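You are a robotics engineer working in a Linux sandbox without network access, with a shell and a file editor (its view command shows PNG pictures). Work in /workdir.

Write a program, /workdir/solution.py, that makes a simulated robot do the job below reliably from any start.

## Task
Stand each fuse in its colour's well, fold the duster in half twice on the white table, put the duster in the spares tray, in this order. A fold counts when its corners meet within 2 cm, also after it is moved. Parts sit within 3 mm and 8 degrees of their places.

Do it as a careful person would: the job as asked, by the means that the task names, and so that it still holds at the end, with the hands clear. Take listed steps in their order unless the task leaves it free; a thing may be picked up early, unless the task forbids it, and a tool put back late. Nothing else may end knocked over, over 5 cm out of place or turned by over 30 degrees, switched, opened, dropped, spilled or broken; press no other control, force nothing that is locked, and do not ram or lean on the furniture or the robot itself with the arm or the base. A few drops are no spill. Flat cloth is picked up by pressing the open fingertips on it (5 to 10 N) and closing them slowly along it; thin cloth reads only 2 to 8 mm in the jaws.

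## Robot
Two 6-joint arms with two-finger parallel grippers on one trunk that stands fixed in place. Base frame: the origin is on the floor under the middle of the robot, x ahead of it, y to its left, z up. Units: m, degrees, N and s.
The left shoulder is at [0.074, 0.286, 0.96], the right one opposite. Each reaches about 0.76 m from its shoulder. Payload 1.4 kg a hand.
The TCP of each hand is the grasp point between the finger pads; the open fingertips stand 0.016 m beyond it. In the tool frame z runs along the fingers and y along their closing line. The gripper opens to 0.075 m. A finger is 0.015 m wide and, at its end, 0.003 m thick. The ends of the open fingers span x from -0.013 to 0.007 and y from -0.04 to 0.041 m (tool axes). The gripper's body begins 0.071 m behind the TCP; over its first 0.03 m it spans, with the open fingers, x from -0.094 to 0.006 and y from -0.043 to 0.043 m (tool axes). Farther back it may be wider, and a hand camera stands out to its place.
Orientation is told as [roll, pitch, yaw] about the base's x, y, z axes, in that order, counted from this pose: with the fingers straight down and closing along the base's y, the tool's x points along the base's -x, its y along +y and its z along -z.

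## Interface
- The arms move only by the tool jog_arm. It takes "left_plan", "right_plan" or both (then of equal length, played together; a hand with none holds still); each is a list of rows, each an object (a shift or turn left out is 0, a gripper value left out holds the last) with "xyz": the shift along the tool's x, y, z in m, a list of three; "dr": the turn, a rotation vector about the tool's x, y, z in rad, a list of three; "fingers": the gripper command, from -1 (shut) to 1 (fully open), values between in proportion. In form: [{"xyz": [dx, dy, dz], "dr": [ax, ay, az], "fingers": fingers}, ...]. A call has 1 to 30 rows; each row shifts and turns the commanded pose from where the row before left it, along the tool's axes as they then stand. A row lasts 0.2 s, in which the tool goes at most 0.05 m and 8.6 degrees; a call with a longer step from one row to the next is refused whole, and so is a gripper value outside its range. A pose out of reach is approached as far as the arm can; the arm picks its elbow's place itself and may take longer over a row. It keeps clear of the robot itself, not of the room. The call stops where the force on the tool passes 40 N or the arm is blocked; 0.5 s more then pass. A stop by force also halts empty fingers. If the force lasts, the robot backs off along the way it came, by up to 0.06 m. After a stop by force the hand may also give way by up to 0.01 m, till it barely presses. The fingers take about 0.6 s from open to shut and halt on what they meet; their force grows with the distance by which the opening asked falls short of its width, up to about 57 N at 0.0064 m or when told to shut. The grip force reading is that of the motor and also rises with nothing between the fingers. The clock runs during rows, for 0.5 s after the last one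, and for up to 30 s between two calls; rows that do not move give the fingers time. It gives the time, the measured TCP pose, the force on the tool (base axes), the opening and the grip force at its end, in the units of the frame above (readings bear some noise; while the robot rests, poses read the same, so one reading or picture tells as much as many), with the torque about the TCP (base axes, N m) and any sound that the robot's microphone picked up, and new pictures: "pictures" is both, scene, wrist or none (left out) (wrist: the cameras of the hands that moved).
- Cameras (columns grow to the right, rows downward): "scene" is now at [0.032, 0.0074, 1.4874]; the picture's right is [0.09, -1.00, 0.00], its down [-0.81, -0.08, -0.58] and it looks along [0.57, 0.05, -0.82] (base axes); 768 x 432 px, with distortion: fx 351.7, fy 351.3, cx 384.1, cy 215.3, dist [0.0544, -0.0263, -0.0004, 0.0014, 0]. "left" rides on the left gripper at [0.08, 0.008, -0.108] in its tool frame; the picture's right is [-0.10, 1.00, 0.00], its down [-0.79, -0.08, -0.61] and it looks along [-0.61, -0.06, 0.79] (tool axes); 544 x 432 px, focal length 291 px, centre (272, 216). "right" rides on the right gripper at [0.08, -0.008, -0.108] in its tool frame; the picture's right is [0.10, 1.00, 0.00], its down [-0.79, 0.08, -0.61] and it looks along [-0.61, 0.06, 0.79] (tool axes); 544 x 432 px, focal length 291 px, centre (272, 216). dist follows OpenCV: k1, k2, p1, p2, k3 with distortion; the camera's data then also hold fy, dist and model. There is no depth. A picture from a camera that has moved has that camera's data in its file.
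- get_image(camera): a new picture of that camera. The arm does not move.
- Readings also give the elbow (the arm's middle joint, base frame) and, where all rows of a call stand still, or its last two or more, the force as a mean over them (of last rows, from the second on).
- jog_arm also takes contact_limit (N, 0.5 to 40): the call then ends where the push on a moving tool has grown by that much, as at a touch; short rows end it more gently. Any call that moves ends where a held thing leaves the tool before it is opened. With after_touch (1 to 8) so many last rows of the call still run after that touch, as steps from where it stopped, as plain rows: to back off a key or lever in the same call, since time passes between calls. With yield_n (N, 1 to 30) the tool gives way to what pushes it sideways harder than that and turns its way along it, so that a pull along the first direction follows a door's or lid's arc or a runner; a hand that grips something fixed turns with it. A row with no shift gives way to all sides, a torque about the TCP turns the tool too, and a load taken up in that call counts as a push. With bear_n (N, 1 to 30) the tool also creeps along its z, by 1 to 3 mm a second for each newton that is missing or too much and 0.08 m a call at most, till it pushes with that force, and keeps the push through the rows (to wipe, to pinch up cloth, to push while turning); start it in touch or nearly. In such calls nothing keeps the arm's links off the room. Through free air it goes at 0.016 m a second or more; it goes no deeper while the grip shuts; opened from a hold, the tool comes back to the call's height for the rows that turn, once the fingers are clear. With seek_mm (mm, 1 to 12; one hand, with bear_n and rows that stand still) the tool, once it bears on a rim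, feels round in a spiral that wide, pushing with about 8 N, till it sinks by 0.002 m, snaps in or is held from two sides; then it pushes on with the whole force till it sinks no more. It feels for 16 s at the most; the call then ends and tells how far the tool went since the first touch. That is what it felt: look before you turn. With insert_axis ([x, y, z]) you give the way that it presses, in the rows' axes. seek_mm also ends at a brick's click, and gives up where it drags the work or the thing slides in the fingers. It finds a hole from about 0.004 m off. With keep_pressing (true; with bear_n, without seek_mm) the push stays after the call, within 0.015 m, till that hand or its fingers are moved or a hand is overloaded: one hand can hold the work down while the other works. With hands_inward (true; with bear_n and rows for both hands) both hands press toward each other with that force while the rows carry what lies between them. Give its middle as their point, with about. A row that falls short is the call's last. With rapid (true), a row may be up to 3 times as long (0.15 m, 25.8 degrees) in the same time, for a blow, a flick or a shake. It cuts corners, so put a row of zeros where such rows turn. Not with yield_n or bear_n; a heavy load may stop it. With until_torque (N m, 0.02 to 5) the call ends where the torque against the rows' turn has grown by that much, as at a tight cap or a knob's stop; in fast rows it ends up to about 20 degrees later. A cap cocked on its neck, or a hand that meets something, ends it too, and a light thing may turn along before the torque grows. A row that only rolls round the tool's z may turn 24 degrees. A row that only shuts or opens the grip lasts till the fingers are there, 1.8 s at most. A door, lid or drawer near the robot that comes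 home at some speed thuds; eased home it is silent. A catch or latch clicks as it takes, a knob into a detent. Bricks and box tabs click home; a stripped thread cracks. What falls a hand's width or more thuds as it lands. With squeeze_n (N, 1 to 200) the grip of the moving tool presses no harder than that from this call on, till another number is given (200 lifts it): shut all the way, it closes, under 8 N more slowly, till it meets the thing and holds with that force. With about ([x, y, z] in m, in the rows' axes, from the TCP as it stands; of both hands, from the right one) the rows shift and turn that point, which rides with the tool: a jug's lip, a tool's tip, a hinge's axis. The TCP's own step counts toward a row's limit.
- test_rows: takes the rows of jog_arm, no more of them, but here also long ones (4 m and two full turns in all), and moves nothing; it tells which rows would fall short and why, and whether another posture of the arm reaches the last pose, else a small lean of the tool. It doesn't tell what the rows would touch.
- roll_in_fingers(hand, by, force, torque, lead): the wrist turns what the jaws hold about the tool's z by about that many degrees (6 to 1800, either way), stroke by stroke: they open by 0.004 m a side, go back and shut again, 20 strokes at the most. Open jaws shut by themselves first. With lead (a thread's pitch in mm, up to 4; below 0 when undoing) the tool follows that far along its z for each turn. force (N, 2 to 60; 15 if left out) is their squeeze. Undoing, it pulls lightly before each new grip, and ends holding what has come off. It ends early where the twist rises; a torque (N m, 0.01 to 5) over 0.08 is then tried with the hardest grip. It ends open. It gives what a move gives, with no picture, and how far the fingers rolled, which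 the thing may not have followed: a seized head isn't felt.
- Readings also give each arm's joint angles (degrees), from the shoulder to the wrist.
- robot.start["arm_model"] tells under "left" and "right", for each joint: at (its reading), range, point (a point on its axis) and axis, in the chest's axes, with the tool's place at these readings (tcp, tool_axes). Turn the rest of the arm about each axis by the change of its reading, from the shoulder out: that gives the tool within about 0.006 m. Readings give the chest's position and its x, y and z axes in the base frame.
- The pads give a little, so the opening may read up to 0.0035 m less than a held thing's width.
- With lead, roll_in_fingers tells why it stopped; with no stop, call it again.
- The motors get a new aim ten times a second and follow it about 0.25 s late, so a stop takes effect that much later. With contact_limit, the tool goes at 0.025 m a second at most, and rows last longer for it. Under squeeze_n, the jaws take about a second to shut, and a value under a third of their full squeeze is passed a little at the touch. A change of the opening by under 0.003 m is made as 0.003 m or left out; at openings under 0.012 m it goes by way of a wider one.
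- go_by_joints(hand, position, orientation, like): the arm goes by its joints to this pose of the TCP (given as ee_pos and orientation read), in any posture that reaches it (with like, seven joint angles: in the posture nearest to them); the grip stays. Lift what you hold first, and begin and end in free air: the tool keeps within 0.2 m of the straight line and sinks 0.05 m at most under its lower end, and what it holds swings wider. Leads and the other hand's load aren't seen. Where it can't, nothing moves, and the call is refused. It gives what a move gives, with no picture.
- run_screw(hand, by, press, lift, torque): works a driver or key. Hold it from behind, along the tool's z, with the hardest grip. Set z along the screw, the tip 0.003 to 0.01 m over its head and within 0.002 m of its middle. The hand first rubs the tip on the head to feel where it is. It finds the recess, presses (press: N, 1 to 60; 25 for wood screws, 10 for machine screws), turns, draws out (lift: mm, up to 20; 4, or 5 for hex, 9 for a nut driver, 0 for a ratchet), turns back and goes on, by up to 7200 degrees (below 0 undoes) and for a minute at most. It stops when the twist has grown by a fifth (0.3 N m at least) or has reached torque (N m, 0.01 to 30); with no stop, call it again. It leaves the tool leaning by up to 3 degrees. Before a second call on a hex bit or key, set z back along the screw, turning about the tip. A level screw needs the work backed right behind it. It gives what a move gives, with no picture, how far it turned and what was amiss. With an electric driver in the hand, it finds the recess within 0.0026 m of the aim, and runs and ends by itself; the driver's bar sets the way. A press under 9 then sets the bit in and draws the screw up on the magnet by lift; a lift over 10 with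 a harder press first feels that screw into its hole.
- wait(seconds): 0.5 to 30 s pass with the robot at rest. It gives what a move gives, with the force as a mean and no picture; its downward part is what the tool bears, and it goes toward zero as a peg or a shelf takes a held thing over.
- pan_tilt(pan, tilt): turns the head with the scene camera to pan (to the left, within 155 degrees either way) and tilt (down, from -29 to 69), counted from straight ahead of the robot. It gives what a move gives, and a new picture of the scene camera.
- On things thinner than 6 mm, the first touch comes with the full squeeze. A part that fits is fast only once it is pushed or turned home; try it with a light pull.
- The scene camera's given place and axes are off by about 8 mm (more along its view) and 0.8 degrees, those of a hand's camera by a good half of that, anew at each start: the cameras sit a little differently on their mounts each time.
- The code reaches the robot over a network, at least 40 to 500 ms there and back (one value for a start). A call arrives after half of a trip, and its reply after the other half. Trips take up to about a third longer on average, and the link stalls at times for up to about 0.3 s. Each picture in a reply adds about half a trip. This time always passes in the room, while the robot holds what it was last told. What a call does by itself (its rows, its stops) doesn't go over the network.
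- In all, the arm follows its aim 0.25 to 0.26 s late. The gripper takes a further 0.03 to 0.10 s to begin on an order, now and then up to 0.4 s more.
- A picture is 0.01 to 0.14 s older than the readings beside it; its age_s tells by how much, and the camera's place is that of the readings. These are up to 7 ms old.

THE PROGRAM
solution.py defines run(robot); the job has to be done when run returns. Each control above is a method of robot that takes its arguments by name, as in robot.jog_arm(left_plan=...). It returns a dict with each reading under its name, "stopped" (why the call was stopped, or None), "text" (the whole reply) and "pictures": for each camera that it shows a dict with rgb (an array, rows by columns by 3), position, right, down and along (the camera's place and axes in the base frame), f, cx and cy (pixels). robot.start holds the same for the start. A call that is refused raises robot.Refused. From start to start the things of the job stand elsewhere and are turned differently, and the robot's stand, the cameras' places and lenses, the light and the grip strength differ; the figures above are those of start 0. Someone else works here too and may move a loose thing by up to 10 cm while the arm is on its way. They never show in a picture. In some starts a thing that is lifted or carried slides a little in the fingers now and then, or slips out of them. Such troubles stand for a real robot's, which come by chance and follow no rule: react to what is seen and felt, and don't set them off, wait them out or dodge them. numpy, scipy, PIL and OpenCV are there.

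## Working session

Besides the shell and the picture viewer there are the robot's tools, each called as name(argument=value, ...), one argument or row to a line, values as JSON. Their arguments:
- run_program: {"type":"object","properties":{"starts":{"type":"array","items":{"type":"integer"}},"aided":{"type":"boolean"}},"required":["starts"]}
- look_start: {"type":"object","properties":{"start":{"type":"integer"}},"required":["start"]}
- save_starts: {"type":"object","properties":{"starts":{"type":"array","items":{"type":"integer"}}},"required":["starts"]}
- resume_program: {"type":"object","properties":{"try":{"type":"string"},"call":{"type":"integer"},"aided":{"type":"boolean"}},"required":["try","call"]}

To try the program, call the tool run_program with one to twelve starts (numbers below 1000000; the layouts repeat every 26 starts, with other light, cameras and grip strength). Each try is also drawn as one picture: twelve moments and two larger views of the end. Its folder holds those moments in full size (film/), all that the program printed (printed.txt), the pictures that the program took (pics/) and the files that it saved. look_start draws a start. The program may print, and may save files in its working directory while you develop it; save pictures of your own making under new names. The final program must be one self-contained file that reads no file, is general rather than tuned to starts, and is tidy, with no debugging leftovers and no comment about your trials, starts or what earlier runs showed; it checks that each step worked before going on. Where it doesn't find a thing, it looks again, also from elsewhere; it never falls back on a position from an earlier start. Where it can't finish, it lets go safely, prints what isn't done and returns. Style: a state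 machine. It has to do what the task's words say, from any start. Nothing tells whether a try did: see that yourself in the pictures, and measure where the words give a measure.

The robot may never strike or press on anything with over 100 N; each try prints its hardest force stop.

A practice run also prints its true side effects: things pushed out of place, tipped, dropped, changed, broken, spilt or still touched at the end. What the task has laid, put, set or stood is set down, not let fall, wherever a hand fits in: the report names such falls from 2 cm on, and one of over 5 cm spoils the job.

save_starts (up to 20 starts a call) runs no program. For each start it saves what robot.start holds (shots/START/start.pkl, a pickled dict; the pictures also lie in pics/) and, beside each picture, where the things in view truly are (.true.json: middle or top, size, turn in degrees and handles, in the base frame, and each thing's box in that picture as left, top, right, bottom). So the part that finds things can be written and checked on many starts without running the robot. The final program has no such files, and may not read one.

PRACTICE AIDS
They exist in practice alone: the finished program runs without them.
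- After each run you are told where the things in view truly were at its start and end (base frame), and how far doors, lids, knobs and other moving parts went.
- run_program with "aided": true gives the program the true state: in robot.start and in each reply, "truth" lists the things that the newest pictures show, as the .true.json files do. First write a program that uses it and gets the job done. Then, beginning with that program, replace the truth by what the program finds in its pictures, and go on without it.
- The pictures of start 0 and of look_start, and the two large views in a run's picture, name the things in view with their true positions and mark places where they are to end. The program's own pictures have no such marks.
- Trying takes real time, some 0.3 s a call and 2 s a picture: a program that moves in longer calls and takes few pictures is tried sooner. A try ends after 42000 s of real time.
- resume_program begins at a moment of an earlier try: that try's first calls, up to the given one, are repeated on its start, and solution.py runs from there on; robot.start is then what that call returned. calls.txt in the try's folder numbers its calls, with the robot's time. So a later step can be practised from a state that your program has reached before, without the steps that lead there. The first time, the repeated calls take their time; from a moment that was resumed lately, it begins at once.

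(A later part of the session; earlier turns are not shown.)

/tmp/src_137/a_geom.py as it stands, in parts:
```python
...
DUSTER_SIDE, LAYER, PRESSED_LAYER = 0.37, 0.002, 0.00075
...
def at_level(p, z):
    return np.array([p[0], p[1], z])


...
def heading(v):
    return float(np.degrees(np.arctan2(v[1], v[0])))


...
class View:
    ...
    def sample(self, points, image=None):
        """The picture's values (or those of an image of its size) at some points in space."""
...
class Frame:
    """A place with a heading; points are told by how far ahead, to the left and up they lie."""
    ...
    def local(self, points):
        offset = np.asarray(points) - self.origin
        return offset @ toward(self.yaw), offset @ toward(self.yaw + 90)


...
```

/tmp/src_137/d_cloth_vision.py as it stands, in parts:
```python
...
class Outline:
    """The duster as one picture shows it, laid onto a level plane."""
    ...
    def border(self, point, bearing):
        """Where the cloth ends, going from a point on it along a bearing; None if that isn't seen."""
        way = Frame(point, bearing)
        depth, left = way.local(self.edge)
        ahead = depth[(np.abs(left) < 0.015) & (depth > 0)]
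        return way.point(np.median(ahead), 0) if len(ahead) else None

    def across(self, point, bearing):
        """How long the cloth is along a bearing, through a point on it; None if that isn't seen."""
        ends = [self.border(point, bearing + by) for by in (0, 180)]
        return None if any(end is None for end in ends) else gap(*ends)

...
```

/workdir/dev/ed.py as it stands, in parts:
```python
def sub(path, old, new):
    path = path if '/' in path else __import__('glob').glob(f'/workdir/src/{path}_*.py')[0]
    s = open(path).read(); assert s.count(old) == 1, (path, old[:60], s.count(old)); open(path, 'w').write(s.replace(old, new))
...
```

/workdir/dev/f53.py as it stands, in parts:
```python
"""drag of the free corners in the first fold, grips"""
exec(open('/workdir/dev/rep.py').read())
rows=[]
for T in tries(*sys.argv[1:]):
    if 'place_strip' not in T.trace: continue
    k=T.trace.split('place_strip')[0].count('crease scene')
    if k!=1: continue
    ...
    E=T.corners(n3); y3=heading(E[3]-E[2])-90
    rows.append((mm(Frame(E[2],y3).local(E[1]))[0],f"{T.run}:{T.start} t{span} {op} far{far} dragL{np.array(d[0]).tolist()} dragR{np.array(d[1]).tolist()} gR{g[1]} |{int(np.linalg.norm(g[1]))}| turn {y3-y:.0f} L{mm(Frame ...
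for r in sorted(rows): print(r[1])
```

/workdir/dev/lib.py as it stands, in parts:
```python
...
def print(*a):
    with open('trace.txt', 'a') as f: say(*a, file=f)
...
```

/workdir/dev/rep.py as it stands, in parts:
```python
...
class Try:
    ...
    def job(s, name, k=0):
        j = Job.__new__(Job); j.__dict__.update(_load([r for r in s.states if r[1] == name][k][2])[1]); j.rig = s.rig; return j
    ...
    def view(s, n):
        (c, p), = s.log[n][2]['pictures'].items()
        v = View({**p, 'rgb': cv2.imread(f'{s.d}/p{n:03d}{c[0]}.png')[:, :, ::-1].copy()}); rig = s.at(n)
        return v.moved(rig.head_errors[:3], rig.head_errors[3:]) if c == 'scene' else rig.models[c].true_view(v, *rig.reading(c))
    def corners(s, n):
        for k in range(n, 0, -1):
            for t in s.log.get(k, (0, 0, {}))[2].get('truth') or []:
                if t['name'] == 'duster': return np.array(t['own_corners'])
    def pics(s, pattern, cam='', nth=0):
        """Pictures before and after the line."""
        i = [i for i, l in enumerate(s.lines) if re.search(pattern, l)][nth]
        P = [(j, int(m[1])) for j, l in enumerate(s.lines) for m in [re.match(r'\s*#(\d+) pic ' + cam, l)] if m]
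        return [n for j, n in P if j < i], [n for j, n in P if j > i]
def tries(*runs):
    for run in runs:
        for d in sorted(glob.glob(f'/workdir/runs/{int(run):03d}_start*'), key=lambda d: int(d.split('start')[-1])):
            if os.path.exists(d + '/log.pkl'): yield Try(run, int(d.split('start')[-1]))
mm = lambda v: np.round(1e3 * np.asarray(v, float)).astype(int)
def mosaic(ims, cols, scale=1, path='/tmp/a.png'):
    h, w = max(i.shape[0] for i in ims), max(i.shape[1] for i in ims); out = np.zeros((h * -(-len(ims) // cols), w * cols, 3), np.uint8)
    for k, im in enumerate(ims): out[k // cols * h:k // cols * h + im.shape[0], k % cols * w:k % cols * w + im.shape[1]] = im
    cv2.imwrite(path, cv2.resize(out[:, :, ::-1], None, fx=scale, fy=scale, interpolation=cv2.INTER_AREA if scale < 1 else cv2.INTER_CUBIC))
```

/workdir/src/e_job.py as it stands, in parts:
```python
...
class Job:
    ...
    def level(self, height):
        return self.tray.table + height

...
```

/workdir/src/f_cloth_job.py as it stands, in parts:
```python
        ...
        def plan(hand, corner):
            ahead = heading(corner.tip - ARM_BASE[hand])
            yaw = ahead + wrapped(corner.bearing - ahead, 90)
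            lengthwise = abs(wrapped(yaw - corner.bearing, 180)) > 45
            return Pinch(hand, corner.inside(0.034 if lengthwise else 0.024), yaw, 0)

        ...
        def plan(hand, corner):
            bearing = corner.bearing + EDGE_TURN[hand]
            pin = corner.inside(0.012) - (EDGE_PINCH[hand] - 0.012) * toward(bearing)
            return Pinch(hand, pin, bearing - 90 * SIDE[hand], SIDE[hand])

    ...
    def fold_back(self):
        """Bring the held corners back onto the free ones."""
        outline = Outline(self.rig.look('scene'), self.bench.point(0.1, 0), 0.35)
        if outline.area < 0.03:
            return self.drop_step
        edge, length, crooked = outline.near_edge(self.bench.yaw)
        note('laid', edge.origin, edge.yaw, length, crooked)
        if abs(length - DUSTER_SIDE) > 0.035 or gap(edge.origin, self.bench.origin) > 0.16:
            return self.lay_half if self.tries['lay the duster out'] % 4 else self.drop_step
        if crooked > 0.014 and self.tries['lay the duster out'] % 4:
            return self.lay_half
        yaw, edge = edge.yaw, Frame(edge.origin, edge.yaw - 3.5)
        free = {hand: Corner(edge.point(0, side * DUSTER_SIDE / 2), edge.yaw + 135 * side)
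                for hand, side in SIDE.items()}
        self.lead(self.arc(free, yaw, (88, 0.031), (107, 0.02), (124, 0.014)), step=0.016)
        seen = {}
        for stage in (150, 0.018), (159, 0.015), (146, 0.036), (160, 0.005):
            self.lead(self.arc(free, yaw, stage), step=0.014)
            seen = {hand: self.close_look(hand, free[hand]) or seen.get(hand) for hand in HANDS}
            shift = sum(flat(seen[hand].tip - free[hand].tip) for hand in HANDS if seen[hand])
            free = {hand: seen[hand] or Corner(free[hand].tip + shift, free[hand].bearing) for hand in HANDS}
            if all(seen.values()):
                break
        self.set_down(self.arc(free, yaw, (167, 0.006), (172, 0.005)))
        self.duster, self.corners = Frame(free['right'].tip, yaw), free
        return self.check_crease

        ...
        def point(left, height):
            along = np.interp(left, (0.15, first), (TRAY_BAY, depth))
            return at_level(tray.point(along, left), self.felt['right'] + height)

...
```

```bash
cd /workdir && cat > dev/f54.py <<'E'
"""hands against the lower layer in the first fold: sideways offset, turn"""
exec(open('/workdir/dev/rep.py').read())
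rows=[]
for T in tries(*sys.argv[1:]):
    if 'crease scene' not in T.trace: continue
    k=T.trace.split('place_strip')[0].count('crease scene')
    nl=T.trace.split('crease scene')[0].count('\nlaid')
    n0=T.pics('^laid','scene',nl-1)[0][-1]; n2=T.pics('crease scene','scene')[0][-1]
    mids=[n for n in T.pics('^laid','(?:left|scene)',nl-1)[1] if n<n2-1]
    span=[l.split()[1] for l in T.lines if l.startswith('taut')][nl-1]
    s=''; E0=T.corners(n0); y0=heading(E0[3]-E0[2])-90; F0=Frame((E0[2]+E0[3])/2,y0)
    for n in [n0,*mids[:4],n2]:
        E=T.corners(n); y=heading(E[3]-E[2])-90; F=Frame((E[2]+E[3])/2,y); c=mm(F.local((E[0]+E[1])/2))
        s+=f" |{y-y0:3.0f}° {mm(F0.local(F.origin))[1]:3d}: {c[0]:3d},{c[1]:3d},{heading(E[0]-E[1])-90-y:3.0f}°"
    res='refold'
    if k==1 and 'place_strip' in T.trace:
        E=T.corners(T.pics('crease scene','scene')[1][0]); y3=heading(E[3]-E[2])-90; res=f"L{mm(Frame(E[3],y3).local(E[0])).tolist()} R{mm(Frame(E[2],y3).local(E[1])).tolist()}".replace(', ',',')
    w=mm(float([l.split()[2] for l in T.lines if l.startswith('   crease scene')][0]))
    rows.append((y-y0,f"{T.run}:{T.start} t{span} {y0-T.job('fold_back').bench.yaw:3.0f}{s} w{w} {res}"))
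for r in (rows if os.environ.get('U') else sorted(rows)): print(r[1])
E
python dev/f54.py 128 137 138; cat dev/w3.py
```

```text
138:1646 t353  -1 |  0°   0: 259, 18,  0° |-11°   0:  75,  3,  1° |-11°   0:  61,  1,  2° |-14°  -6:  27,  5,  0° w188 L[-1,-1] R[15,-2]
138:1650 t354  -2 |  0°   0: 247, 17,  2° |-11°  -2:  74,  5,  1° |-13°  -5:  32,  0, -1° w188 L[1,-2] R[19,-3]
137:1603 t343   4 |  0°   0: 232, 22, -5° |-11°  -5:  68, 11,  1° |-11°  -5:  55,  8,  2° |-13°  -9:  34,  6, -2° w179 refold
138:1652 t364  -4 |  0°   0: 255, 19,  3° |-11°  -1:  78,  0,  2° |-11°  -1:  58, -2,  2° |-13°  -7:  30,  1, -0° w186 L[-4,3] R[16,-4]
138:1638 t342  -1 |  0°   0: 211,  8,  0° |-10°  -5:  62,  4, -0° |-12° -10:  30, -5, -3° w170 refold
137:1607 t340   4 |  0°   0: 219, 25, -4° | -8°  -3:  67, 14, -1° |-11°  -9:  34,  8, -2° w185 refold
138:1642 t348   4 |  0°   0: 228, 26, -6° | -9°  -4:  66, 14, -1° | -9°  -5:  31,  5, -0° |-11°  -6:  31,  0, -3° w175 refold
137:1604 t355  -1 |  0°   0: 219, 20, -2° |-10°  -2:  78, 13, -2° |-10°  -2:  51,  9, -1° |-11° -11:  31, 11, -2° w190 L[-5,0] R[13,1]
138:1640 t348   4 |  0°   0: 242, 20, -6° |-10°  -4:  64,  3, -2° |-11° -16:  24,  3, -4° w190 L[1,-1] R[0,6]
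137:1602 t346   4 |  0°   0: 218, 23, -4° | -9°  -3:  69,  9, -0° |-11°  -6:  31,  4, -1° w194 refold
128:2030 t333   4 |  0°   0: 236, 18, -6° | -8°  -4:  74, 10, -4° |-11° -11:  33,  8, -3° w187 L[-2,-3] R[4,7]
137:1610 t345   3 |  0°   0: 227, 21, -4° | -9°  -3:  75,  8,  0° |-11°  -7:  35,  6, -2° w188 L[1,-1] R[11,1]
138:1662 t340  -1 |  0°   0: 204,  4,  0° | -9°  -4:  65,  4, -1° |-10° -11:  31, -1, -4° w186 L[7,-1] R[3,8]
138:1648 t350   4 |  0°   0: 227, 19, -5° | -9°  -3:  69, 12, -1° |-10° -13:  32,  8, -2° w191 L[-3,3] R[8,4]
138:1656 t355  -5 |  0°   0: 240, 11,  3° | -9°   0:  78,  7, -1° |-10°  -6:  29,  4, -2° w188 L[-3,1] R[7,1]
128:2054 t340   3 |  0°   0: 228, 15, -6° | -9°  -5:  77, 12, -1° |-10°  -9:  29,  5, -3° w187 L[-3,0] R[5,8]
128:2074 t340  -1 |  0°   0: 237, 19,  0° | -9°  -1:  78, 12, -2° |-10°  -6:  32, 10, -2° w183 L[6,4] R[4,7]
137:1609 t345   2 |  0°   0: 204,  8, -2° | -8°  -4:  63, -2, -2° | -9°  -5:  26, -8, -2° w170 refold
128:2077 t331   0 |  0°   0: 202,  3, -1° | -6°  -3:  69,  9, -6° | -9°  -4:  35,  3, -1° w188 L[10,-2] R[-1,13]
138:1660 t355  -2 |  0°   0: 257, 14,  1° | -8°  -2:  79,  6, -2° | -9°  -7:  28,  4, -2° w188 L[-6,3] R[8,1]
137:1608 t357  -2 |  0°   0: 248, 12,  3° | -8°  -1:  79,  1, -1° | -9°  -5:  30, -2, -1° w189 L[0,-1] R[12,-2]
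138:1655 t343   1 |  0°   0: 258,  9, -1° | -8°  -2:  68,  8, -1° | -8° -10:  43,  8,  0° | -9° -22:  38,  6, -3° w185 L[-2,2] R[6,4]
138:1644 t353  -5 |  0°   0: 247, 16,  4° | -7°  -1:  79,  7, -4° | -8°  -6:  43,  4, -3° | -9° -15:  29,  4, -4° w189 L[-2,2] R[6,0]
137:1606 t344   4 |  0°   0: 228, 18, -5° | -8°  -3:  75, 14, -2° | -8° -10:  35,  7, -3° w190 L[-1,3] R[8,3]
128:2015 t339  -2 |  0°   0: 254,  8, -0° | -7°  -1:  77,  1, -2° | -7°  -2:  30, -2, -2° w184 refold
137:1601 t355  -3 |  0°   0: 248, 21,  2° | -6°  -1:  75, 12, -3° | -7°  -7:  29,  6, -2° w189 L[-3,8] R[9,1]
128:2000 t342  -5 |  0°   0: 218, -4,  4° | -7°  -2:  73,  1, -1° | -7°  -6:  34,  2, -3° w181 L[15,7] R[5,4]
137:1605 t352  -1 |  0°   0: 266, 15,  1° | -6°   0:  75,  5, -2° | -7°  -5:  30,  3, -3° w189 L[1,2] R[10,1]
137:1600 t350  -6 |  0°   0: 226, -1,  5° | -5°  -1:  69,  3, -4° | -6°  -9:  29,  1, -2° w185 L[6,5] R[1,12]
128:2065 t337  -1 |  0°   0: 251,  9, -0° | -6°  -1:  72,  6, -3° | -6°  -7:  37,  5, -2° w184 L[-1,3] R[6,5]
137:1611 t335  -1 |  0°   0: 205,  2,  1° | -6°  -2:  69,  2, -3° | -6°  -7:  30, -1, -3° w189 L[1,1] R[3,7]
128:2024 t338  -0 |  0°   0: 254, -1, -0° | -5°   0:  76, -1, -3° | -6°   0:  30, -6, -1° w186 refold
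128:1461 t350  -0 |  0°   0: 253,  9, -0° | -5°   0:  66, -3, -4° | -5°  -1:  23, -3, -3° w186 refold
128:2010 t339  -8 |  0°   0: 208, -3,  6° | -5°  -2:  71,  3, -4° | -3°  -4:  29, -3, -2° w188 L[18,-11] R[5,2]
128:2036 t336 -11 |  0°   0: 210,  2, 10° | -2°   0:  73, -2, -6° | -1°   0:  26, -7, -2° w171 refold
128:2043 t348  -8 |  0°   0: 221, -6,  5° | -2°  -1:  69, -1, -7° | -1°  -3:  29, -1, -5° w183 L[15,7] R[1,7]
TABLE = [dict(EDGE_INSET={'left': 0.026, 'right': 0.008}), dict(EDGE_TURN=dict(left=16,right=-16), EDGE_PINCH=dict(left=0.045,right=0.04), EDGE_INSET={'left': 0.026, 'right': 0.018})]
```

```bash
cd /workdir && cat > dev/f55.py <<'E'
"""widths of the strip before and after the release"""
exec(open('/workdir/dev/rep.py').read())
rows=[]
for T in tries(*sys.argv[1:]):
    if 'place_strip' not in T.trace: continue
    k=T.trace.split('place_strip')[0].count('crease scene')
    if not k: continue
    a,b=T.pics('crease scene','scene',k-1); n2,n3=a[-1],b[0]
    j=T.job('check_crease',k-1); L,R=j.corners['left'].tip,j.corners['right'].tip
    if int(T.run)<137:
        E=T.corners(n2); L,R=E[3],E[2]
    y=heading(L-R)-90; F=Frame(at_level(R,j.level(LAYER)),y); s=''
    for n in (n2,n3):
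        o=Outline(T.view(n),F.point(.09,.18),0.3,0.001)
        s+=' | '+' '.join(f"{1e3*(o.across(F.point(.1,u),y) or 0):3.0f}" for u in (.29,.24,.19,.16,.13,.10,.07,.03))
    E=T.corners(n3); y3=heading(E[3]-E[2])-90
    span=[l.split()[1] for l in T.trace.split('place_strip')[0].split('\n') if l.startswith('taut')][-1]
    rows.append((mm(Frame(E[2],y3).local(E[1]))[0],f"{T.run}:{T.start} k{k} t{span}{s} L{mm(Frame(E[3],y3).local(E[0])).tolist()} R{mm(Frame(E[2],y3).local(E[1])).tolist()}".replace(', ',',')))
for r in sorted(rows): print(r[1])
E
python dev/f55.py 137 138; for s in 1646 1640; do awk '/place_strip/{p=1} /take_corners/{p=0} p' runs/138_start$s/trace.txt | grep -v "arrive\|pic " | sed 's/TRUTH.*top/top/' | cut -c1-120 | head -16; done
```

```text
137:1609 k4 t347 | 185 187 185 186 187 187 171  89 | 187 187 187 186 187 188 188 188 L[3,-1] R[-1,9]
138:1640 k1 t348 | 187 189 189 190 189 189 188 127 | 190 189 190 191 190 188 188 196 L[1,-1] R[0,6]
137:1600 k1 t350 | 186 186 185 185 186 167 125   0 | 189 188 188 187 188 187 188 188 L[6,5] R[1,12]
137:1603 k4 t343 | 185 186 187 188 187 186 176  87 | 194 193 192 191 190 187 187 186 L[-12,-4] R[3,5]
137:1611 k1 t335 | 190 191 190 189 190 181 136   0 | 190 191 190 189 190 190 190 190 L[1,1] R[3,7]
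138:1662 k1 t340 | 186 186 185 186 186 181 145  75 | 187 187 186 186 186 187 187 188 L[7,-1] R[3,8]
137:1607 k4 t341 | 186 188 187 188 188 182 173 109 | 192 190 188 188 188 189 189 190 L[-4,3] R[4,8]
138:1638 k3 t344 | 177 179 181 184 186 186 154  79 | 182 185 187 190 193 194 196 191 L[-11,-20] R[4,-5]
138:1642 k2 t348 | 188 188 187 188 189 189 180  66 | 191 191 190 190 189 189 190 190 L[-5,-1] R[5,6]
138:1644 k1 t353 | 188 191 191 190 190 190 171  54 | 189 191 191 189 189 189 190 189 L[-2,2] R[6,0]
138:1655 k1 t343 | 185 184 183 184 184 184 158  68 | 189 187 187 187 186 186 186 188 L[-2,2] R[6,4]
138:1656 k1 t355 | 186 188 188 189 189 184 157  64 | 188 189 189 189 189 189 189 190 L[-3,1] R[7,1]
137:1606 k1 t344 | 189 192 191 191 192 192 178  84 | 191 193 191 192 191 192 191 191 L[-1,3] R[8,3]
138:1648 k1 t350 | 190 191 191 192 191 192 182  63 | 193 194 194 194 192 192 192 191 L[-3,3] R[8,4]
138:1660 k1 t355 | 188 190 189 188 189 189 165  59 | 189 189 189 188 188 188 189 188 L[-6,3] R[8,1]
137:1601 k1 t355 | 189 191 191 190 191 181 152  60 | 190 190 190 190 191 191 191 191 L[-3,8] R[9,1]
137:1605 k1 t352 | 191 192 191 190 190 191 172  58 | 192 194 190 190 191 191 191 194 L[1,2] R[10,1]
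137:1610 k1 t345 | 188 189 189 189 190 189 173  62 | 188 189 188 189 189 188 189 190 L[1,-1] R[11,1]
137:1608 k1 t357 | 188 189 189 190 190 189 159  56 | 189 189 189 190 190 190 191 191 L[0,-1] R[12,-2]
137:1602 k3 t347 | 191 192 192 192 193 192 182  92 | 191 191 192 192 192 192 192 192 L[4,-5] R[13,4]
137:1604 k1 t355 | 190 191 192 192 193 191 160  55 | 192 193 192 193 193 193 193 194 L[-5,0] R[13,1]
138:1646 k1 t353 | 185 188 188 188 189 190 176  63 | 187 188 188 188 188 190 191 192 L[-1,-1] R[15,-2]
138:1652 k1 t364 | 184 186 186 187 187 188 164  60 | 186 186 185 186 187 188 189 190 L[-4,3] R[16,-4]
138:1650 k1 t354 | 186 186 187 188 189 190 163  61 | 185 186 187 188 189 190 191 193 L[1,-2] R[19,-3]
#82 t=185 place_strip
  corner left ([326.3 360.3 744.1], [-15 1 0], 0, 0.9759)
  corner right ([286.9 -15.5 747.4], [-8 -7 0], 0, 0.8393)
   pressed {left: ([-7 2.2 -0.8], 5.8)}
   pinned 4 
top 18 | 0-3 [1 1 6] 1-2 [14 -6 9] 2-3 [-121 -352 -6] spread 374
top 18 | 0-3 [1 1 7] 1-2 [14 -6 9] 2-3 [-121 -352 -6] spread 374
top 18 | 0-3 [1 0 6] 1-2 [14 -6 9] 2-3 [-121 -351 -7] spread 372
   stroked 
top 18 | 0-3 [2 -1 6] 1-2 [14 -4 10] 2-3 [-113 -350 -7] spread 368
   pressed {left: ([-4.9 -0.6 -2.8], 5.6), right: ([-2.1 -0.9 1.6], 7.7)}
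top 20 | 0-3 [-2 1 4] 1-2 [10 15 6] 2-3 [18 -371 7] spread 373
top 18 | 0-3 [-1 0 5] 1-2 [10 7 10] 2-3 [13 -373 -5] spread 374
#103 t=229 raise_end
  corner left ([562.8 184.4 748.1], [4 13 0], 3, 0.9311)
  corner right ([383.5 134.2 749.4], [-1 9 0], 0, 0.6783)
#84 t=178 place_strip
  corner left ([316.9 317.5 741.1], [-17 0 0], 0, 0.6798)
  corner right ([317.2 -62.1 732.2], [-9 -6 0], 3, 0.9325)
   pressed {left: ([-5.8 0.5 -4], 5)}
   pressed {left: ([-5.8 0.7 -4.4], 6.3)}
   pinned 4 
top 26 | 0-3 [-2 0 1] 1-2 [2 6 12] 2-3 [-99 -363 0] spread 376
top 26 | 0-3 [-2 0 1] 1-2 [2 6 12] 2-3 [-98 -362 0] spread 375
   stroked 
top 21 | 0-3 [-2 0 1] 1-2 [1 5 12] 2-3 [-92 -360 0] spread 372
   pressed {left: ([-3.6 -0.8 -3.6], 0.5), right: ([-1.6 0.7 0.4], 7)}
   pressed {left: ([-4.2 -0.9 -5.4], 5), right: ([-1.3 0.5 0.8], 5.7)}
top 13 | 0-3 [-2 -1 1] 1-2 [0 5 12] 2-3 [-3 -375 0] spread 375
top 13 | 0-3 [-2 -1 1] 1-2 [-1 5 12] 2-3 [-2 -374 0] spread 374
#106 t=218 raise_end
  corner left ([551.7 134.9 745.1], [-7 8 0], 0, 0.9608)
```

```bash
cd /workdir && cat > dev/f56.py <<'E'
"""f56.py RUN:START ...: the right end in raise_end (left cam, right cam) and after the raise"""
exec(open('/workdir/dev/rep.py').read())
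ims=[]
for a in sys.argv[1:]:
    T=Try(*map(int,a.split(':')))
    for n,(u,w) in ((T.pics('raise_end','left')[1][0],(60,20)),(T.pics('raise_end','right')[1][0],(0,0)),(T.pics('take_corners','right')[1][0],(0,0))):
        im=T.view(n).rgb[w:w+230,u:u+420].copy(); cv2.putText(im,a,(5,18),0,.6,(0,0,255),2); ims.append(im)
mosaic(ims,3,1.15)
E
python dev/f56.py 138:1646 138:1650 138:1652 137:1603 138:1655
```

```text
(no output)
```

View /tmp/a.png

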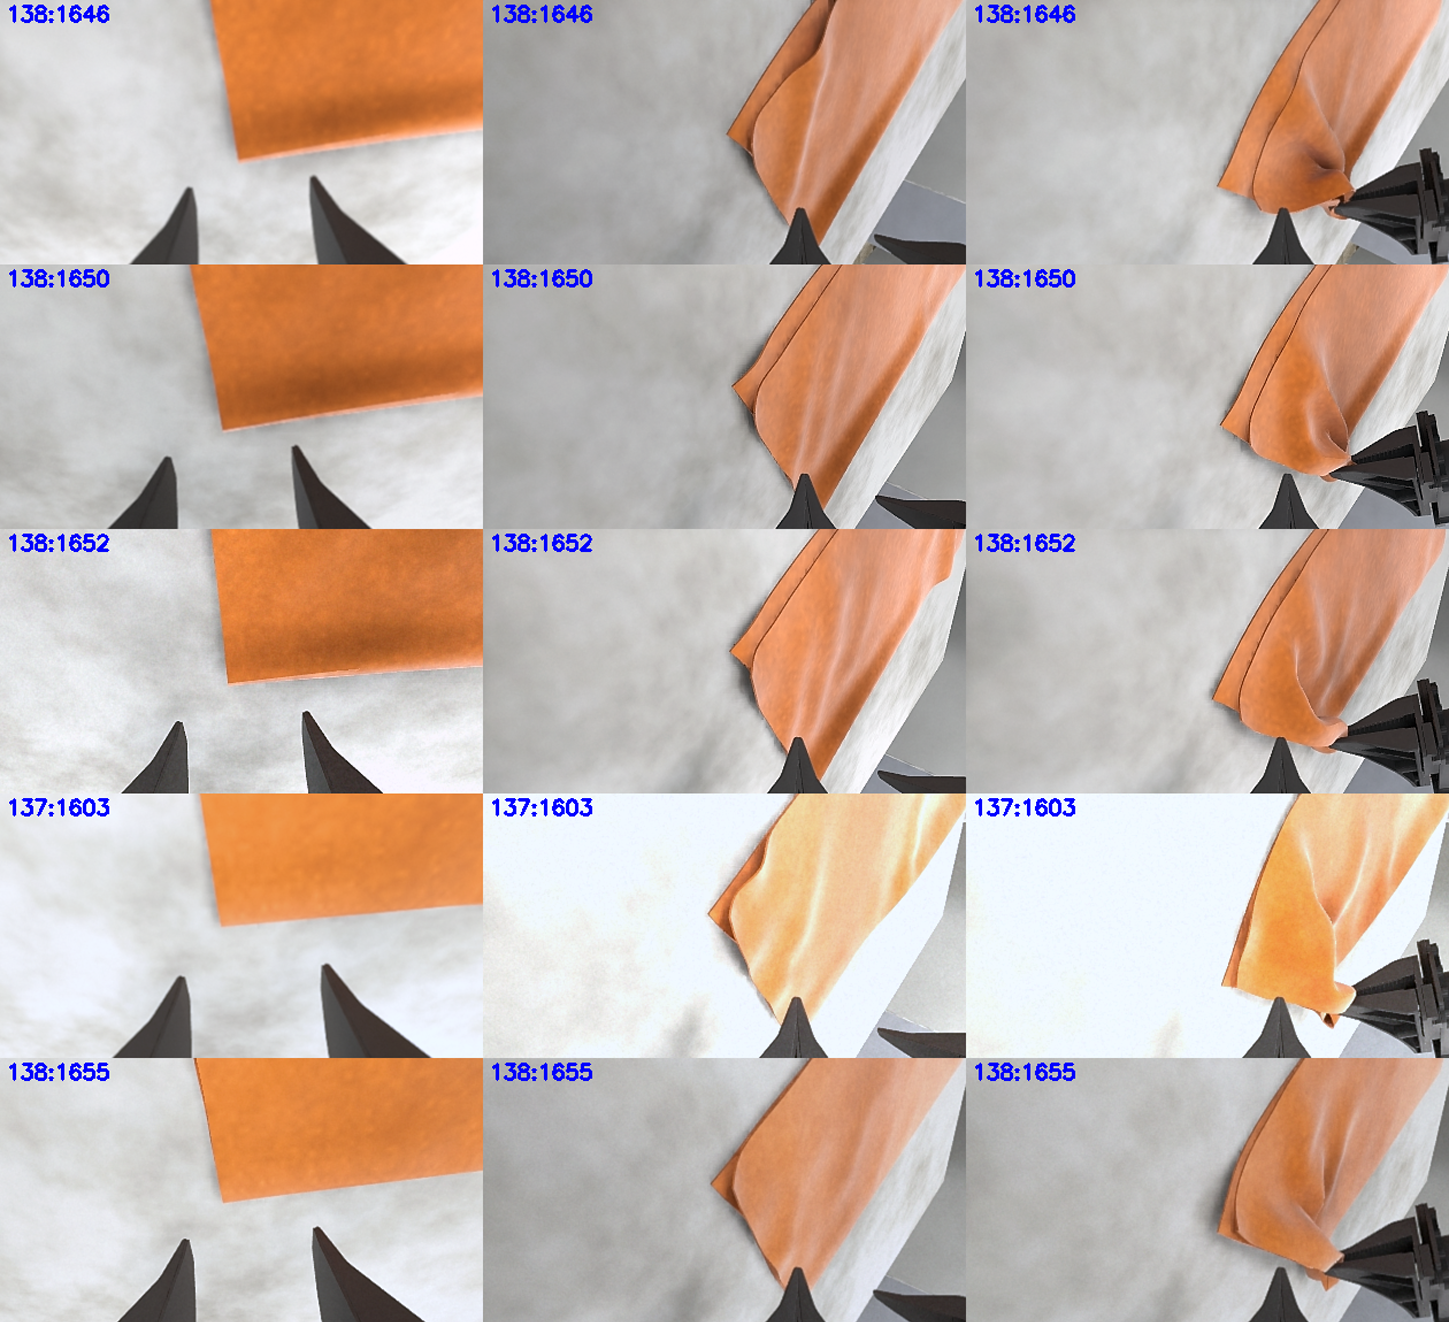

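```bash
cd /workdir && cat > dev/f57.py <<'E'
exec(open('/workdir/dev/rep.py').read())
import collections
G=collections.defaultdict(list)
for T in tries(*sys.argv[1:]):
    if 'place_strip' not in T.trace or 'pinch_edge' not in T.trace: continue
    pre=T.trace.split('place_strip')[0]; n=int(pre.split('#')[-1].split()[0]); pre=pre.split('pinch_edge')[-1]
    t=[l for l in pre.split('\n') if l.startswith('taut')]
    if not t: continue
    span=int(t[-1].split()[1]); op=[float(x) for x in re.findall(r'[\d.]+',t[-1].split(None,2)[2])]
    c=re.findall(r'closed.*right: \(([\d.]+), (\d+)',pre)[-1]
    E=T.corners(n); y=heading(E[3]-E[2])-90; R=mm(Frame(E[2],y).local(E[1]))
    G[int(T.run)].append((op[1],f"{op[1]}/{c[0]}/{span}:{R[0]}"))
for r,v in G.items(): print(r,*[x[1] for x in sorted(v)])
E
python dev/f57.py $(seq 105 138)
```

```text
116 1.3/1.4/347:7 1.4/1.4/345:4 1.5/1.8/338:3 1.6/1.8/341:4 1.6/1.9/335:6 1.7/1.7/335:3 1.7/1.7/339:4 1.8/1.8/338:3 1.8/1.8/338:8 1.9/1.9/336:1 1.9/1.9/341:7
117 1.1/2.2/345:5 1.2/1.4/347:2 1.2/1.6/347:5 1.3/1.4/353:4 1.3/1.5/338:4 1.4/1.5/345:5 1.5/1.6/340:0 1.6/1.7/342:0 1.8/1.8/333:4 1.9/1.9/344:0 2.0/2.2/341:3
118 1.2/1.6/342:2 1.3/1.3/345:6 1.3/1.3/346:5 1.3/1.5/341:7 1.3/1.5/345:7 1.3/1.6/361:-9 1.4/1.4/346:6 1.5/1.5/343:5 1.8/1.8/334:3 1.8/1.8/347:5 1.8/1.9/332:5
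119 1.1/1.4/344:3 1.2/1.5/345:6 1.3/1.3/348:4 1.3/1.3/350:4 1.5/1.5/346:5 1.6/1.6/337:2 1.6/1.6/345:5 1.6/2/341:5 1.8/1.8/331:3 1.8/2.1/345:6
120 1.2/1.6/344:5 1.4/1.4/338:5 1.5/1.5/339:2 1.5/1.6/337:5 1.6/2/342:2 1.7/1.7/337:1 1.7/1.7/340:1 1.7/1.7/341:4 1.8/1.8/339:6 1.8/1.8/340:2 1.8/1.8/341:3
121 1.3/1.5/345:1 1.6/1.8/342:2 1.8/1.8/334:1 1.9/1.9/337:3
122 1.4/1.4/355:3 1.4/1.5/346:7 1.6/1.6/337:3 1.6/1.9/338:1 1.6/2.2/342:0 1.7/1.7/333:7 1.7/1.7/344:3 1.7/1.9/333:2 1.8/1.8/336:4 1.8/1.8/342:5 1.8/1.9/333:3 1.9/1.9/334:6
128 1.6/1.6/340:5 1.6/1.9/337:6 1.7/1.7/337:-2 1.7/1.7/339:5 1.7/1.7/340:4 1.7/1.7/342:5 1.8/1.8/331:-1 1.8/1.8/339:4 1.8/1.8/339:6 1.9/1.9/333:4 1.9/1.9/348:1 1.9/1.9/351:8
132 1.2/1.6/350:-23 1.3/1.4/345:-22 1.5/1.5/345:3 1.5/1.7/338:12 1.6/1.7/339:-1 1.7/1.7/339:-1 1.7/1.7/342:29 1.7/1.7/346:0 1.7/1.9/339:1 1.8/1.8/340:0
133 1.3/1.3/335:-1 1.4/1.4/340:2 1.5/1.5/339:-2 1.6/1.6/331:2 1.6/1.6/336:1 1.6/1.8/334:3 1.6/2/328:1 1.7/1.7/325:3 1.7/1.9/342:7 1.8/1.8/329:2 1.8/1.8/331:0 1.9/1.9/322:-2
134 1.5/1.8/351:4 1.5/1.9/347:10 1.6/1.6/348:12 1.6/1.8/352:12 1.7/1.7/344:1 1.7/1.7/345:8 1.7/1.7/354:16 1.8/1.8/350:6 1.8/1.8/352:8 1.8/1.9/344:-5
135 1.2/1.2/355:9 1.2/1.6/351:6 1.3/1.4/351:11 1.3/1.4/357:10 1.3/1.5/351:7 1.4/1.4/354:-2 1.5/1.5/352:7 1.5/1.5/358:11 1.6/1.6/347:12 1.8/1.9/351:-5 2.1/2.1/344:10 2.1/2.1/356:9
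136 1.4/1.4/356:6 1.7/1.7/348:4 1.7/1.7/367:12 1.7/1.9/350:20 1.8/1.8/345:1 1.8/1.8/347:5 1.8/1.8/349:5 1.8/1.9/342:2 1.9/1.9/342:0 2.0/2/346:5 2.0/2/361:12
137 1.3/1.3/352:10 1.3/1.3/357:12 1.3/1.5/355:9 1.5/1.5/347:13 1.6/1.9/350:1 1.7/1.7/341:4 1.8/1.8/335:3 1.8/1.8/344:8 1.8/1.8/347:-1 1.9/1.9/343:3 1.9/1.9/345:11 2.0/2/355:13
138 1.2/1.3/355:7 1.2/1.5/353:15 1.3/1.3/354:19 1.3/1.6/355:8 1.4/1.6/353:6 1.5/1.5/343:6 1.6/1.8/348:0 1.7/1.9/340:3 1.8/1.8/348:5 1.8/1.8/350:8 1.8/2.1/364:16 1.9/1.9/344:4
```

```bash
cd /workdir && grep -n "EDGE_INSET," /tmp/src_131/e_job.py; cat > dev/f58.py <<'E'
"""shading beside the crease before the release"""
exec(open('/workdir/dev/rep.py').read())
rows=[]; ims=[]
for T in tries(*sys.argv[1:]):
    if 'place_strip' not in T.trace: continue
    pre=T.trace.split('place_strip')[0]; k=pre.count('crease scene')
    if not k: continue
    a,b=T.pics('crease scene','scene',k-1); n2,n3=a[-1],b[0]
    j=T.job('check_crease',k-1); v=T.view(n2)
    E=T.corners(n2); L,R=E[3],E[2]
    y=heading(L-R)-90; F=Frame(at_level(R,j.level(LAYER)),y); s=''
    o=Outline(v,F.point(.09,.18),0.3,0.001)
    for u in (.31,.22,.14):
        c=o.border(F.point(.12,u),y)
        if c is None: s+=' |  -'; continue
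        C=Frame(c,y); g=np.array([[C.point(-d,w) for w in np.linspace(-.025,.025,15)] for d in np.arange(.006,.066,.002)])
        p=v.sample(g).astype(float).sum(2).mean(1); p=p/np.median(p[-10:])
        s+=f" | {100*p[1:12].min():3.0f} {100*p[1:12].max():3.0f}"
    E=T.corners(n3); y3=heading(E[3]-E[2])-90
    span=[l.split()[1] for l in pre.split('\n') if l.startswith('taut')][-1]; cr=[int(mm(float(l.split()[2]))) for l in pre.split('\n') if l.startswith('   crease')][-2:]
    rows.append((mm(Frame(E[2],y3).local(E[1]))[0],f"{T.run}:{T.start} k{k} t{span} {cr}{s} L{mm(Frame(E[3],y3).local(E[0])).tolist()} R{mm(Frame(E[2],y3).local(E[1])).tolist()}".replace(', ',',')))
for r in sorted(rows): print(r[1])
E
python dev/f58.py 134 135 136 137 138
```

```text
15:EDGE_INSET, EDGE_SHIFT = {'left': 0.02, 'right': 0.008}, -0.013
134:1458 k1 t344 [166,175] |  84 109 |  82  91 |  87  94 L[-35,-20] R[-5,-5]
135:1458 k1 t351 [168,177] |  80  94 |  92 104 | 100 111 L[-34,-12] R[-5,-3]
135:1586 k2 t354 [180,192] | 101 104 | 100 103 | 102 104 L[6,6] R[-2,12]
137:1609 k4 t347 [170,187] |  99 107 | 101 104 | 102 105 L[3,-1] R[-1,9]
136:1612 k1 t342 [175,186] |  99 103 | 100 102 | 101 102 L[5,4] R[0,16]
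138:1640 k1 t348 [167,190] | 101 106 | 100 103 | 101 103 L[1,-1] R[0,6]
134:1352 k1 t344 [175,185] | 101 106 | 100 103 | 102 103 L[3,4] R[1,9]
136:1596 k1 t345 [122,184] | 101 104 | 101 103 | 101 103 L[17,-8] R[1,11]
137:1600 k1 t350 [164,185] | 102 105 |  99 102 | 101 103 L[6,5] R[1,12]
136:1458 k1 t342 [177,188] | 101 104 | 100 103 | 102 104 L[-5,-1] R[2,10]
137:1603 k4 t343 [182,186] |  91  99 |  93 100 | 100 104 L[-12,-4] R[3,5]
137:1611 k1 t335 [174,189] | 101 105 | 101 104 | 101 103 L[1,1] R[3,7]
138:1662 k1 t340 [166,186] | 102 106 | 101 103 | 101 102 L[7,-1] R[3,8]
134:1362 k1 t351 [181,188] | 101 103 | 101 103 | 100 104 L[5,0] R[4,10]
136:1599 k2 t348 [178,183] | 101 104 | 101 103 | 100 103 L[4,-7] R[4,8]
137:1607 k4 t341 [188,189] |  95 100 |  99 101 | 101 103 L[-4,3] R[4,8]
138:1638 k3 t344 [166,180] |  83  92 |  91  94 |  93  97 L[-11,-20] R[4,-5]
136:1586 k1 t347 [176,189] | 100 104 | 101 103 | 102 103 L[18,-6] R[5,7]
136:1622 k1 t346 [176,186] | 101 104 | 101 103 | 100 103 L[2,2] R[5,7]
136:1623 k1 t349 [182,192] |  98 109 |  94 109 |  95 108 L[4,4] R[5,7]
138:1642 k2 t348 [164,188] | 102 104 | 100 103 | 101 103 L[-5,-1] R[5,6]
134:1359 k1 t350 [175,189] | 102 104 | 100 104 | 101 104 L[-3,2] R[6,4]
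135:1589 k1 t351 [180,187] | 100 103 |  99 104 |  96 109 L[-1,5] R[6,1]
136:1613 k1 t356 [177,190] | 100 104 |  99 102 |  99 104 L[-1,7] R[6,2]
138:1644 k1 t353 [166,189] | 101 105 |  98 105 |  96 108 L[-2,2] R[6,0]
138:1655 k1 t343 [163,185] | 102 104 |  99 101 | 101 102 L[-2,2] R[6,4]
135:1383 k1 t351 [177,187] | 101 105 |  99 103 |  97 107 L[-2,3] R[7,2]
135:1595 k1 t352 [179,186] | 101 106 | 100 104 |  95 109 L[-2,2] R[7,2]
138:1656 k1 t355 [172,188] |  99 103 |  99 105 |  98 106 L[-3,1] R[7,1]
134:1367 k1 t352 [178,190] | 100 105 |  99 105 |  96 107 L[-4,3] R[8,2]
134:2036 k1 t345 [178,190] | 101 105 |  96 104 |  98 107 L[-2,3] R[8,6]
137:1606 k1 t344 [167,190] | 101 105 |  99 103 |  99 105 L[-1,3] R[8,3]
138:1648 k1 t350 [174,191] | 101 106 | 101 104 | 101 105 L[-3,3] R[8,4]
138:1660 k1 t355 [172,188] | 100 104 |  97 104 |  97 107 L[-6,3] R[8,1]
135:1587 k1 t355 [179,186] |  98 106 |  96 109 |  94 108 L[-3,4] R[9,0]
135:1592 k1 t356 [162,183] |  84  90 |  91  96 |  96 103 L[-21,-16] R[9,-7]
137:1601 k1 t355 [175,189] |  99 104 |  95 107 |  92 109 L[-3,8] R[9,1]
134:1356 k1 t347 [179,189] | 101 104 |  96 106 |  93 108 L[-1,8] R[10,3]
135:1591 k1 t357 [178,190] | 100 105 |  95 107 |  93 110 L[0,6] R[10,-1]
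135:1593 k1 t344 [178,188] | 101 105 |  98 107 |  97 110 L[-3,2] R[10,4]
137:1605 k1 t352 [174,189] |  97 109 |  92 111 |  93 111 L[1,2] R[10,1]
135:1588 k1 t351 [175,187] |  98 108 |  93 109 |  93 112 L[-3,0] R[11,1]
135:1590 k1 t358 [178,186] | 101 105 |  96 106 |  93 107 L[-3,2] R[11,-1]
137:1610 k1 t345 [174,188] | 101 104 |  98 107 |  95 107 L[1,-1] R[11,1]
134:1287 k1 t352 [148,194] |  96 109 |  91 108 |  91 111 L[-4,0] R[12,4]
134:1551 k1 t348 [171,193] |  93  96 |  98 103 |  94 109 L[-9,-2] R[12,1]
135:1594 k1 t347 [184,190] | 100 107 |  95 106 |  94 111 L[-4,2] R[12,3]
136:1592 k1 t367 [147,188] |  99 106 |  93 106 |  91 106 L[-2,0] R[12,-1]
136:1618 k1 t361 [181,188] |  95 110 |  91 108 |  90 109 L[-1,-2] R[12,0]
137:1608 k1 t357 [172,189] |  97 108 |  92 106 |  89 105 L[0,-1] R[12,-2]
137:1602 k3 t347 [181,191] |  94 109 |  90 108 |  91 109 L[4,-5] R[13,4]
137:1604 k1 t355 [171,190] | 101 106 |  98 105 |  96 107 L[-5,0] R[13,1]
138:1646 k1 t353 [171,188] |  95 112 |  90 110 |  86 102 L[-1,-1] R[15,-2]
134:1372 k1 t354 [193,193] |  93 101 |  94 104 |  91 110 L[-9,-7] R[16,-3]
138:1652 k1 t364 [170,186] |  99 105 |  95 107 |  88 102 L[-4,3] R[16,-4]
138:1650 k1 t354 [176,188] |  92 110 |  88 106 |  87  99 L[1,-2] R[19,-3]
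136:1598 k4 t350 [186,188] |  86 112 |  86 100 |  86  95 L[14,-9] R[20,1]
```

```bash
cd /workdir && grep -n "class Frame" -A22 src/a_geom.py && PYTHONPATH=dev python - <<'E'
from ed import sub
sub('d','''    def left_end(self, yaw):''','''    def shade(self, point, bearing):
        """The darkest band beside a border, against the cloth farther in: 1 if it lies flat there."""
        border = self.border(point, bearing)
        if border is None:
            return 1.0
        depth, left = Frame(border, bearing).local(self.plan.points)
        bands = [self.rgb[(np.abs(depth + inward) < 0.001) & (np.abs(left) < 0.025)].mean()
                 for inward in np.arange(0.008, 0.065, 0.002)]
        return min(bands[:11]) / np.median(bands[-10:])

    def left_end(self, yaw):''')
E
cat > dev/f59.py <<'E'
"""shading at every check"""
exec(open('/workdir/dev/rep.py').read())
for T in tries(*sys.argv[1:]):
    pre=T.trace.split('place_strip')[0]; s=''
    if pre.count('crease scene')<int(os.environ.get('K',1)) or 'place_strip' not in T.trace: continue
    for k in range(pre.count('crease scene')):
        a,b=T.pics('crease scene','scene',k); n2,n3=a[-1],b[0]
        j=T.job('check_crease',k); L,R=j.corners['left'].tip,j.corners['right'].tip
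        if int(T.run)<137:
            E=T.corners(n2); L,R=E[3],E[2]
        strip=Frame(at_level(R,j.level(LAYER)),heading(L-R)-90)
        o=Outline(T.view(n2),strip.point(.1,.2),0.25,0.001)
        s+=f" | {1e3*(o.across(strip.point(.1,.28),strip.yaw) or 0):3.0f} "+' '.join(f"{100*o.shade(strip.point(.12,u),strip.yaw):3.0f}" for u in (.31,.14))
    E=T.corners(n3); y3=heading(E[3]-E[2])-90
    print(f"{T.run}:{T.start}{s} L{mm(Frame(E[3],y3).local(E[0])).tolist()} R{mm(Frame(E[2],y3).local(E[1])).tolist()}".replace(', ',','))
E
python dev/f59.py 137 138; K=2 python dev/f59.py 128 135 136
```

```text
231:class Frame:
232-    """A place with a heading; points are told by how far ahead, to the left and up they lie."""
233-
234-    def __init__(self, origin, yaw):
235-        self.origin, self.yaw = np.asarray(origin, float), float(yaw)
236-
237-    def point(self, depth, left, height=0.0):
238-        return self.origin + depth * toward(self.yaw) + left * toward(self.yaw + 90) + height * UP
239-
240-    def local(self, points):
241-        offset = np.asarray(points) - self.origin
242-        return offset @ toward(self.yaw), offset @ toward(self.yaw + 90)
243-
244-
245-class Tray(Frame):
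246-    """The spares tray, placed by its middle well; heights count from the table."""
247-
248-    def __init__(self, origin, yaw, order):
249-        super().__init__(origin, yaw)
250-        self.order, self.table = list(order), self.origin[2] - WELL_TOP
251-
252-    def point(self, depth, left, height=0.0):
253-        return super().point(depth, left, height - WELL_TOP)
137:1600 | 187 103 101 L[6,5] R[1,12]
137:1601 | 190 100  92 L[-3,8] R[9,1]
137:1602 | 194  92  93 | 191  96  91 | 191  95  92 L[4,-5] R[13,4]
137:1603 | 179  85  98 | 179  83  99 | 179  80  99 | 185  90 100 L[-12,-4] R[3,5]
137:1604 | 191 102  97 L[-5,0] R[13,1]
137:1605 | 191  99  92 L[1,2] R[10,1]
137:1606 | 189 102  99 L[-1,3] R[8,3]
137:1607 | 182  87  98 | 186  88  98 | 185  96 100 | 187  93 101 L[-4,3] R[4,8]
137:1608 | 188  99  90 L[0,-1] R[12,-2]
137:1609 | 172  88  86 | 174  78  85 | 177  72  91 | 185  99 102 L[3,-1] R[-1,9]
137:1610 | 188 101  96 L[1,-1] R[11,1]
137:1611 | 190 101 101 L[1,1] R[3,7]
138:1638 | 169  88  89 | 173  81  91 | 178  80  94 L[-11,-20] R[4,-5]
138:1640 | 189 101 102 L[1,-1] R[0,6]
138:1642 | 176  83  89 | 188 102 101 L[-5,-1] R[5,6]
138:1644 | 188 102  97 L[-2,2] R[6,0]
138:1646 | 186  97  87 L[-1,-1] R[15,-2]
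138:1648 | 189 101 101 L[-3,3] R[8,4]
138:1650 | 186  94  87 L[1,-2] R[19,-3]
138:1652 | 183 100  91 L[-4,3] R[16,-4]
138:1655 | 185 102 101 L[-2,2] R[6,4]
138:1656 | 187 100  98 L[-3,1] R[7,1]
138:1660 | 189 100  97 L[-6,3] R[8,1]
138:1662 | 186 102 102 L[7,-1] R[3,8]
128:1461 | 189  88  97 | 191  94  96 | 187  97  93 | 188  91  91 L[1,1] R[8,3]
128:2015 | 187  91  97 | 189  94 101 | 188  96 101 | 188  94  97 L[-1,-2] R[6,4]
128:2024 | 188  92  93 | 188 101 101 L[0,-3] R[4,4]
128:2036 | 173  87  87 | 186  85  91 | 183  77  88 | 194  89  93 L[47,-2] R[-2,10]
135:1586 | 159 100 100 | 193 101 102 L[6,6] R[-2,12]
136:1598 | 187  90  91 | 187  90  91 | 185  90  87 | 186  86  86 L[14,-9] R[20,1]
136:1599 | 173  86  90 | 184 101 100 L[4,-7] R[4,8]
```

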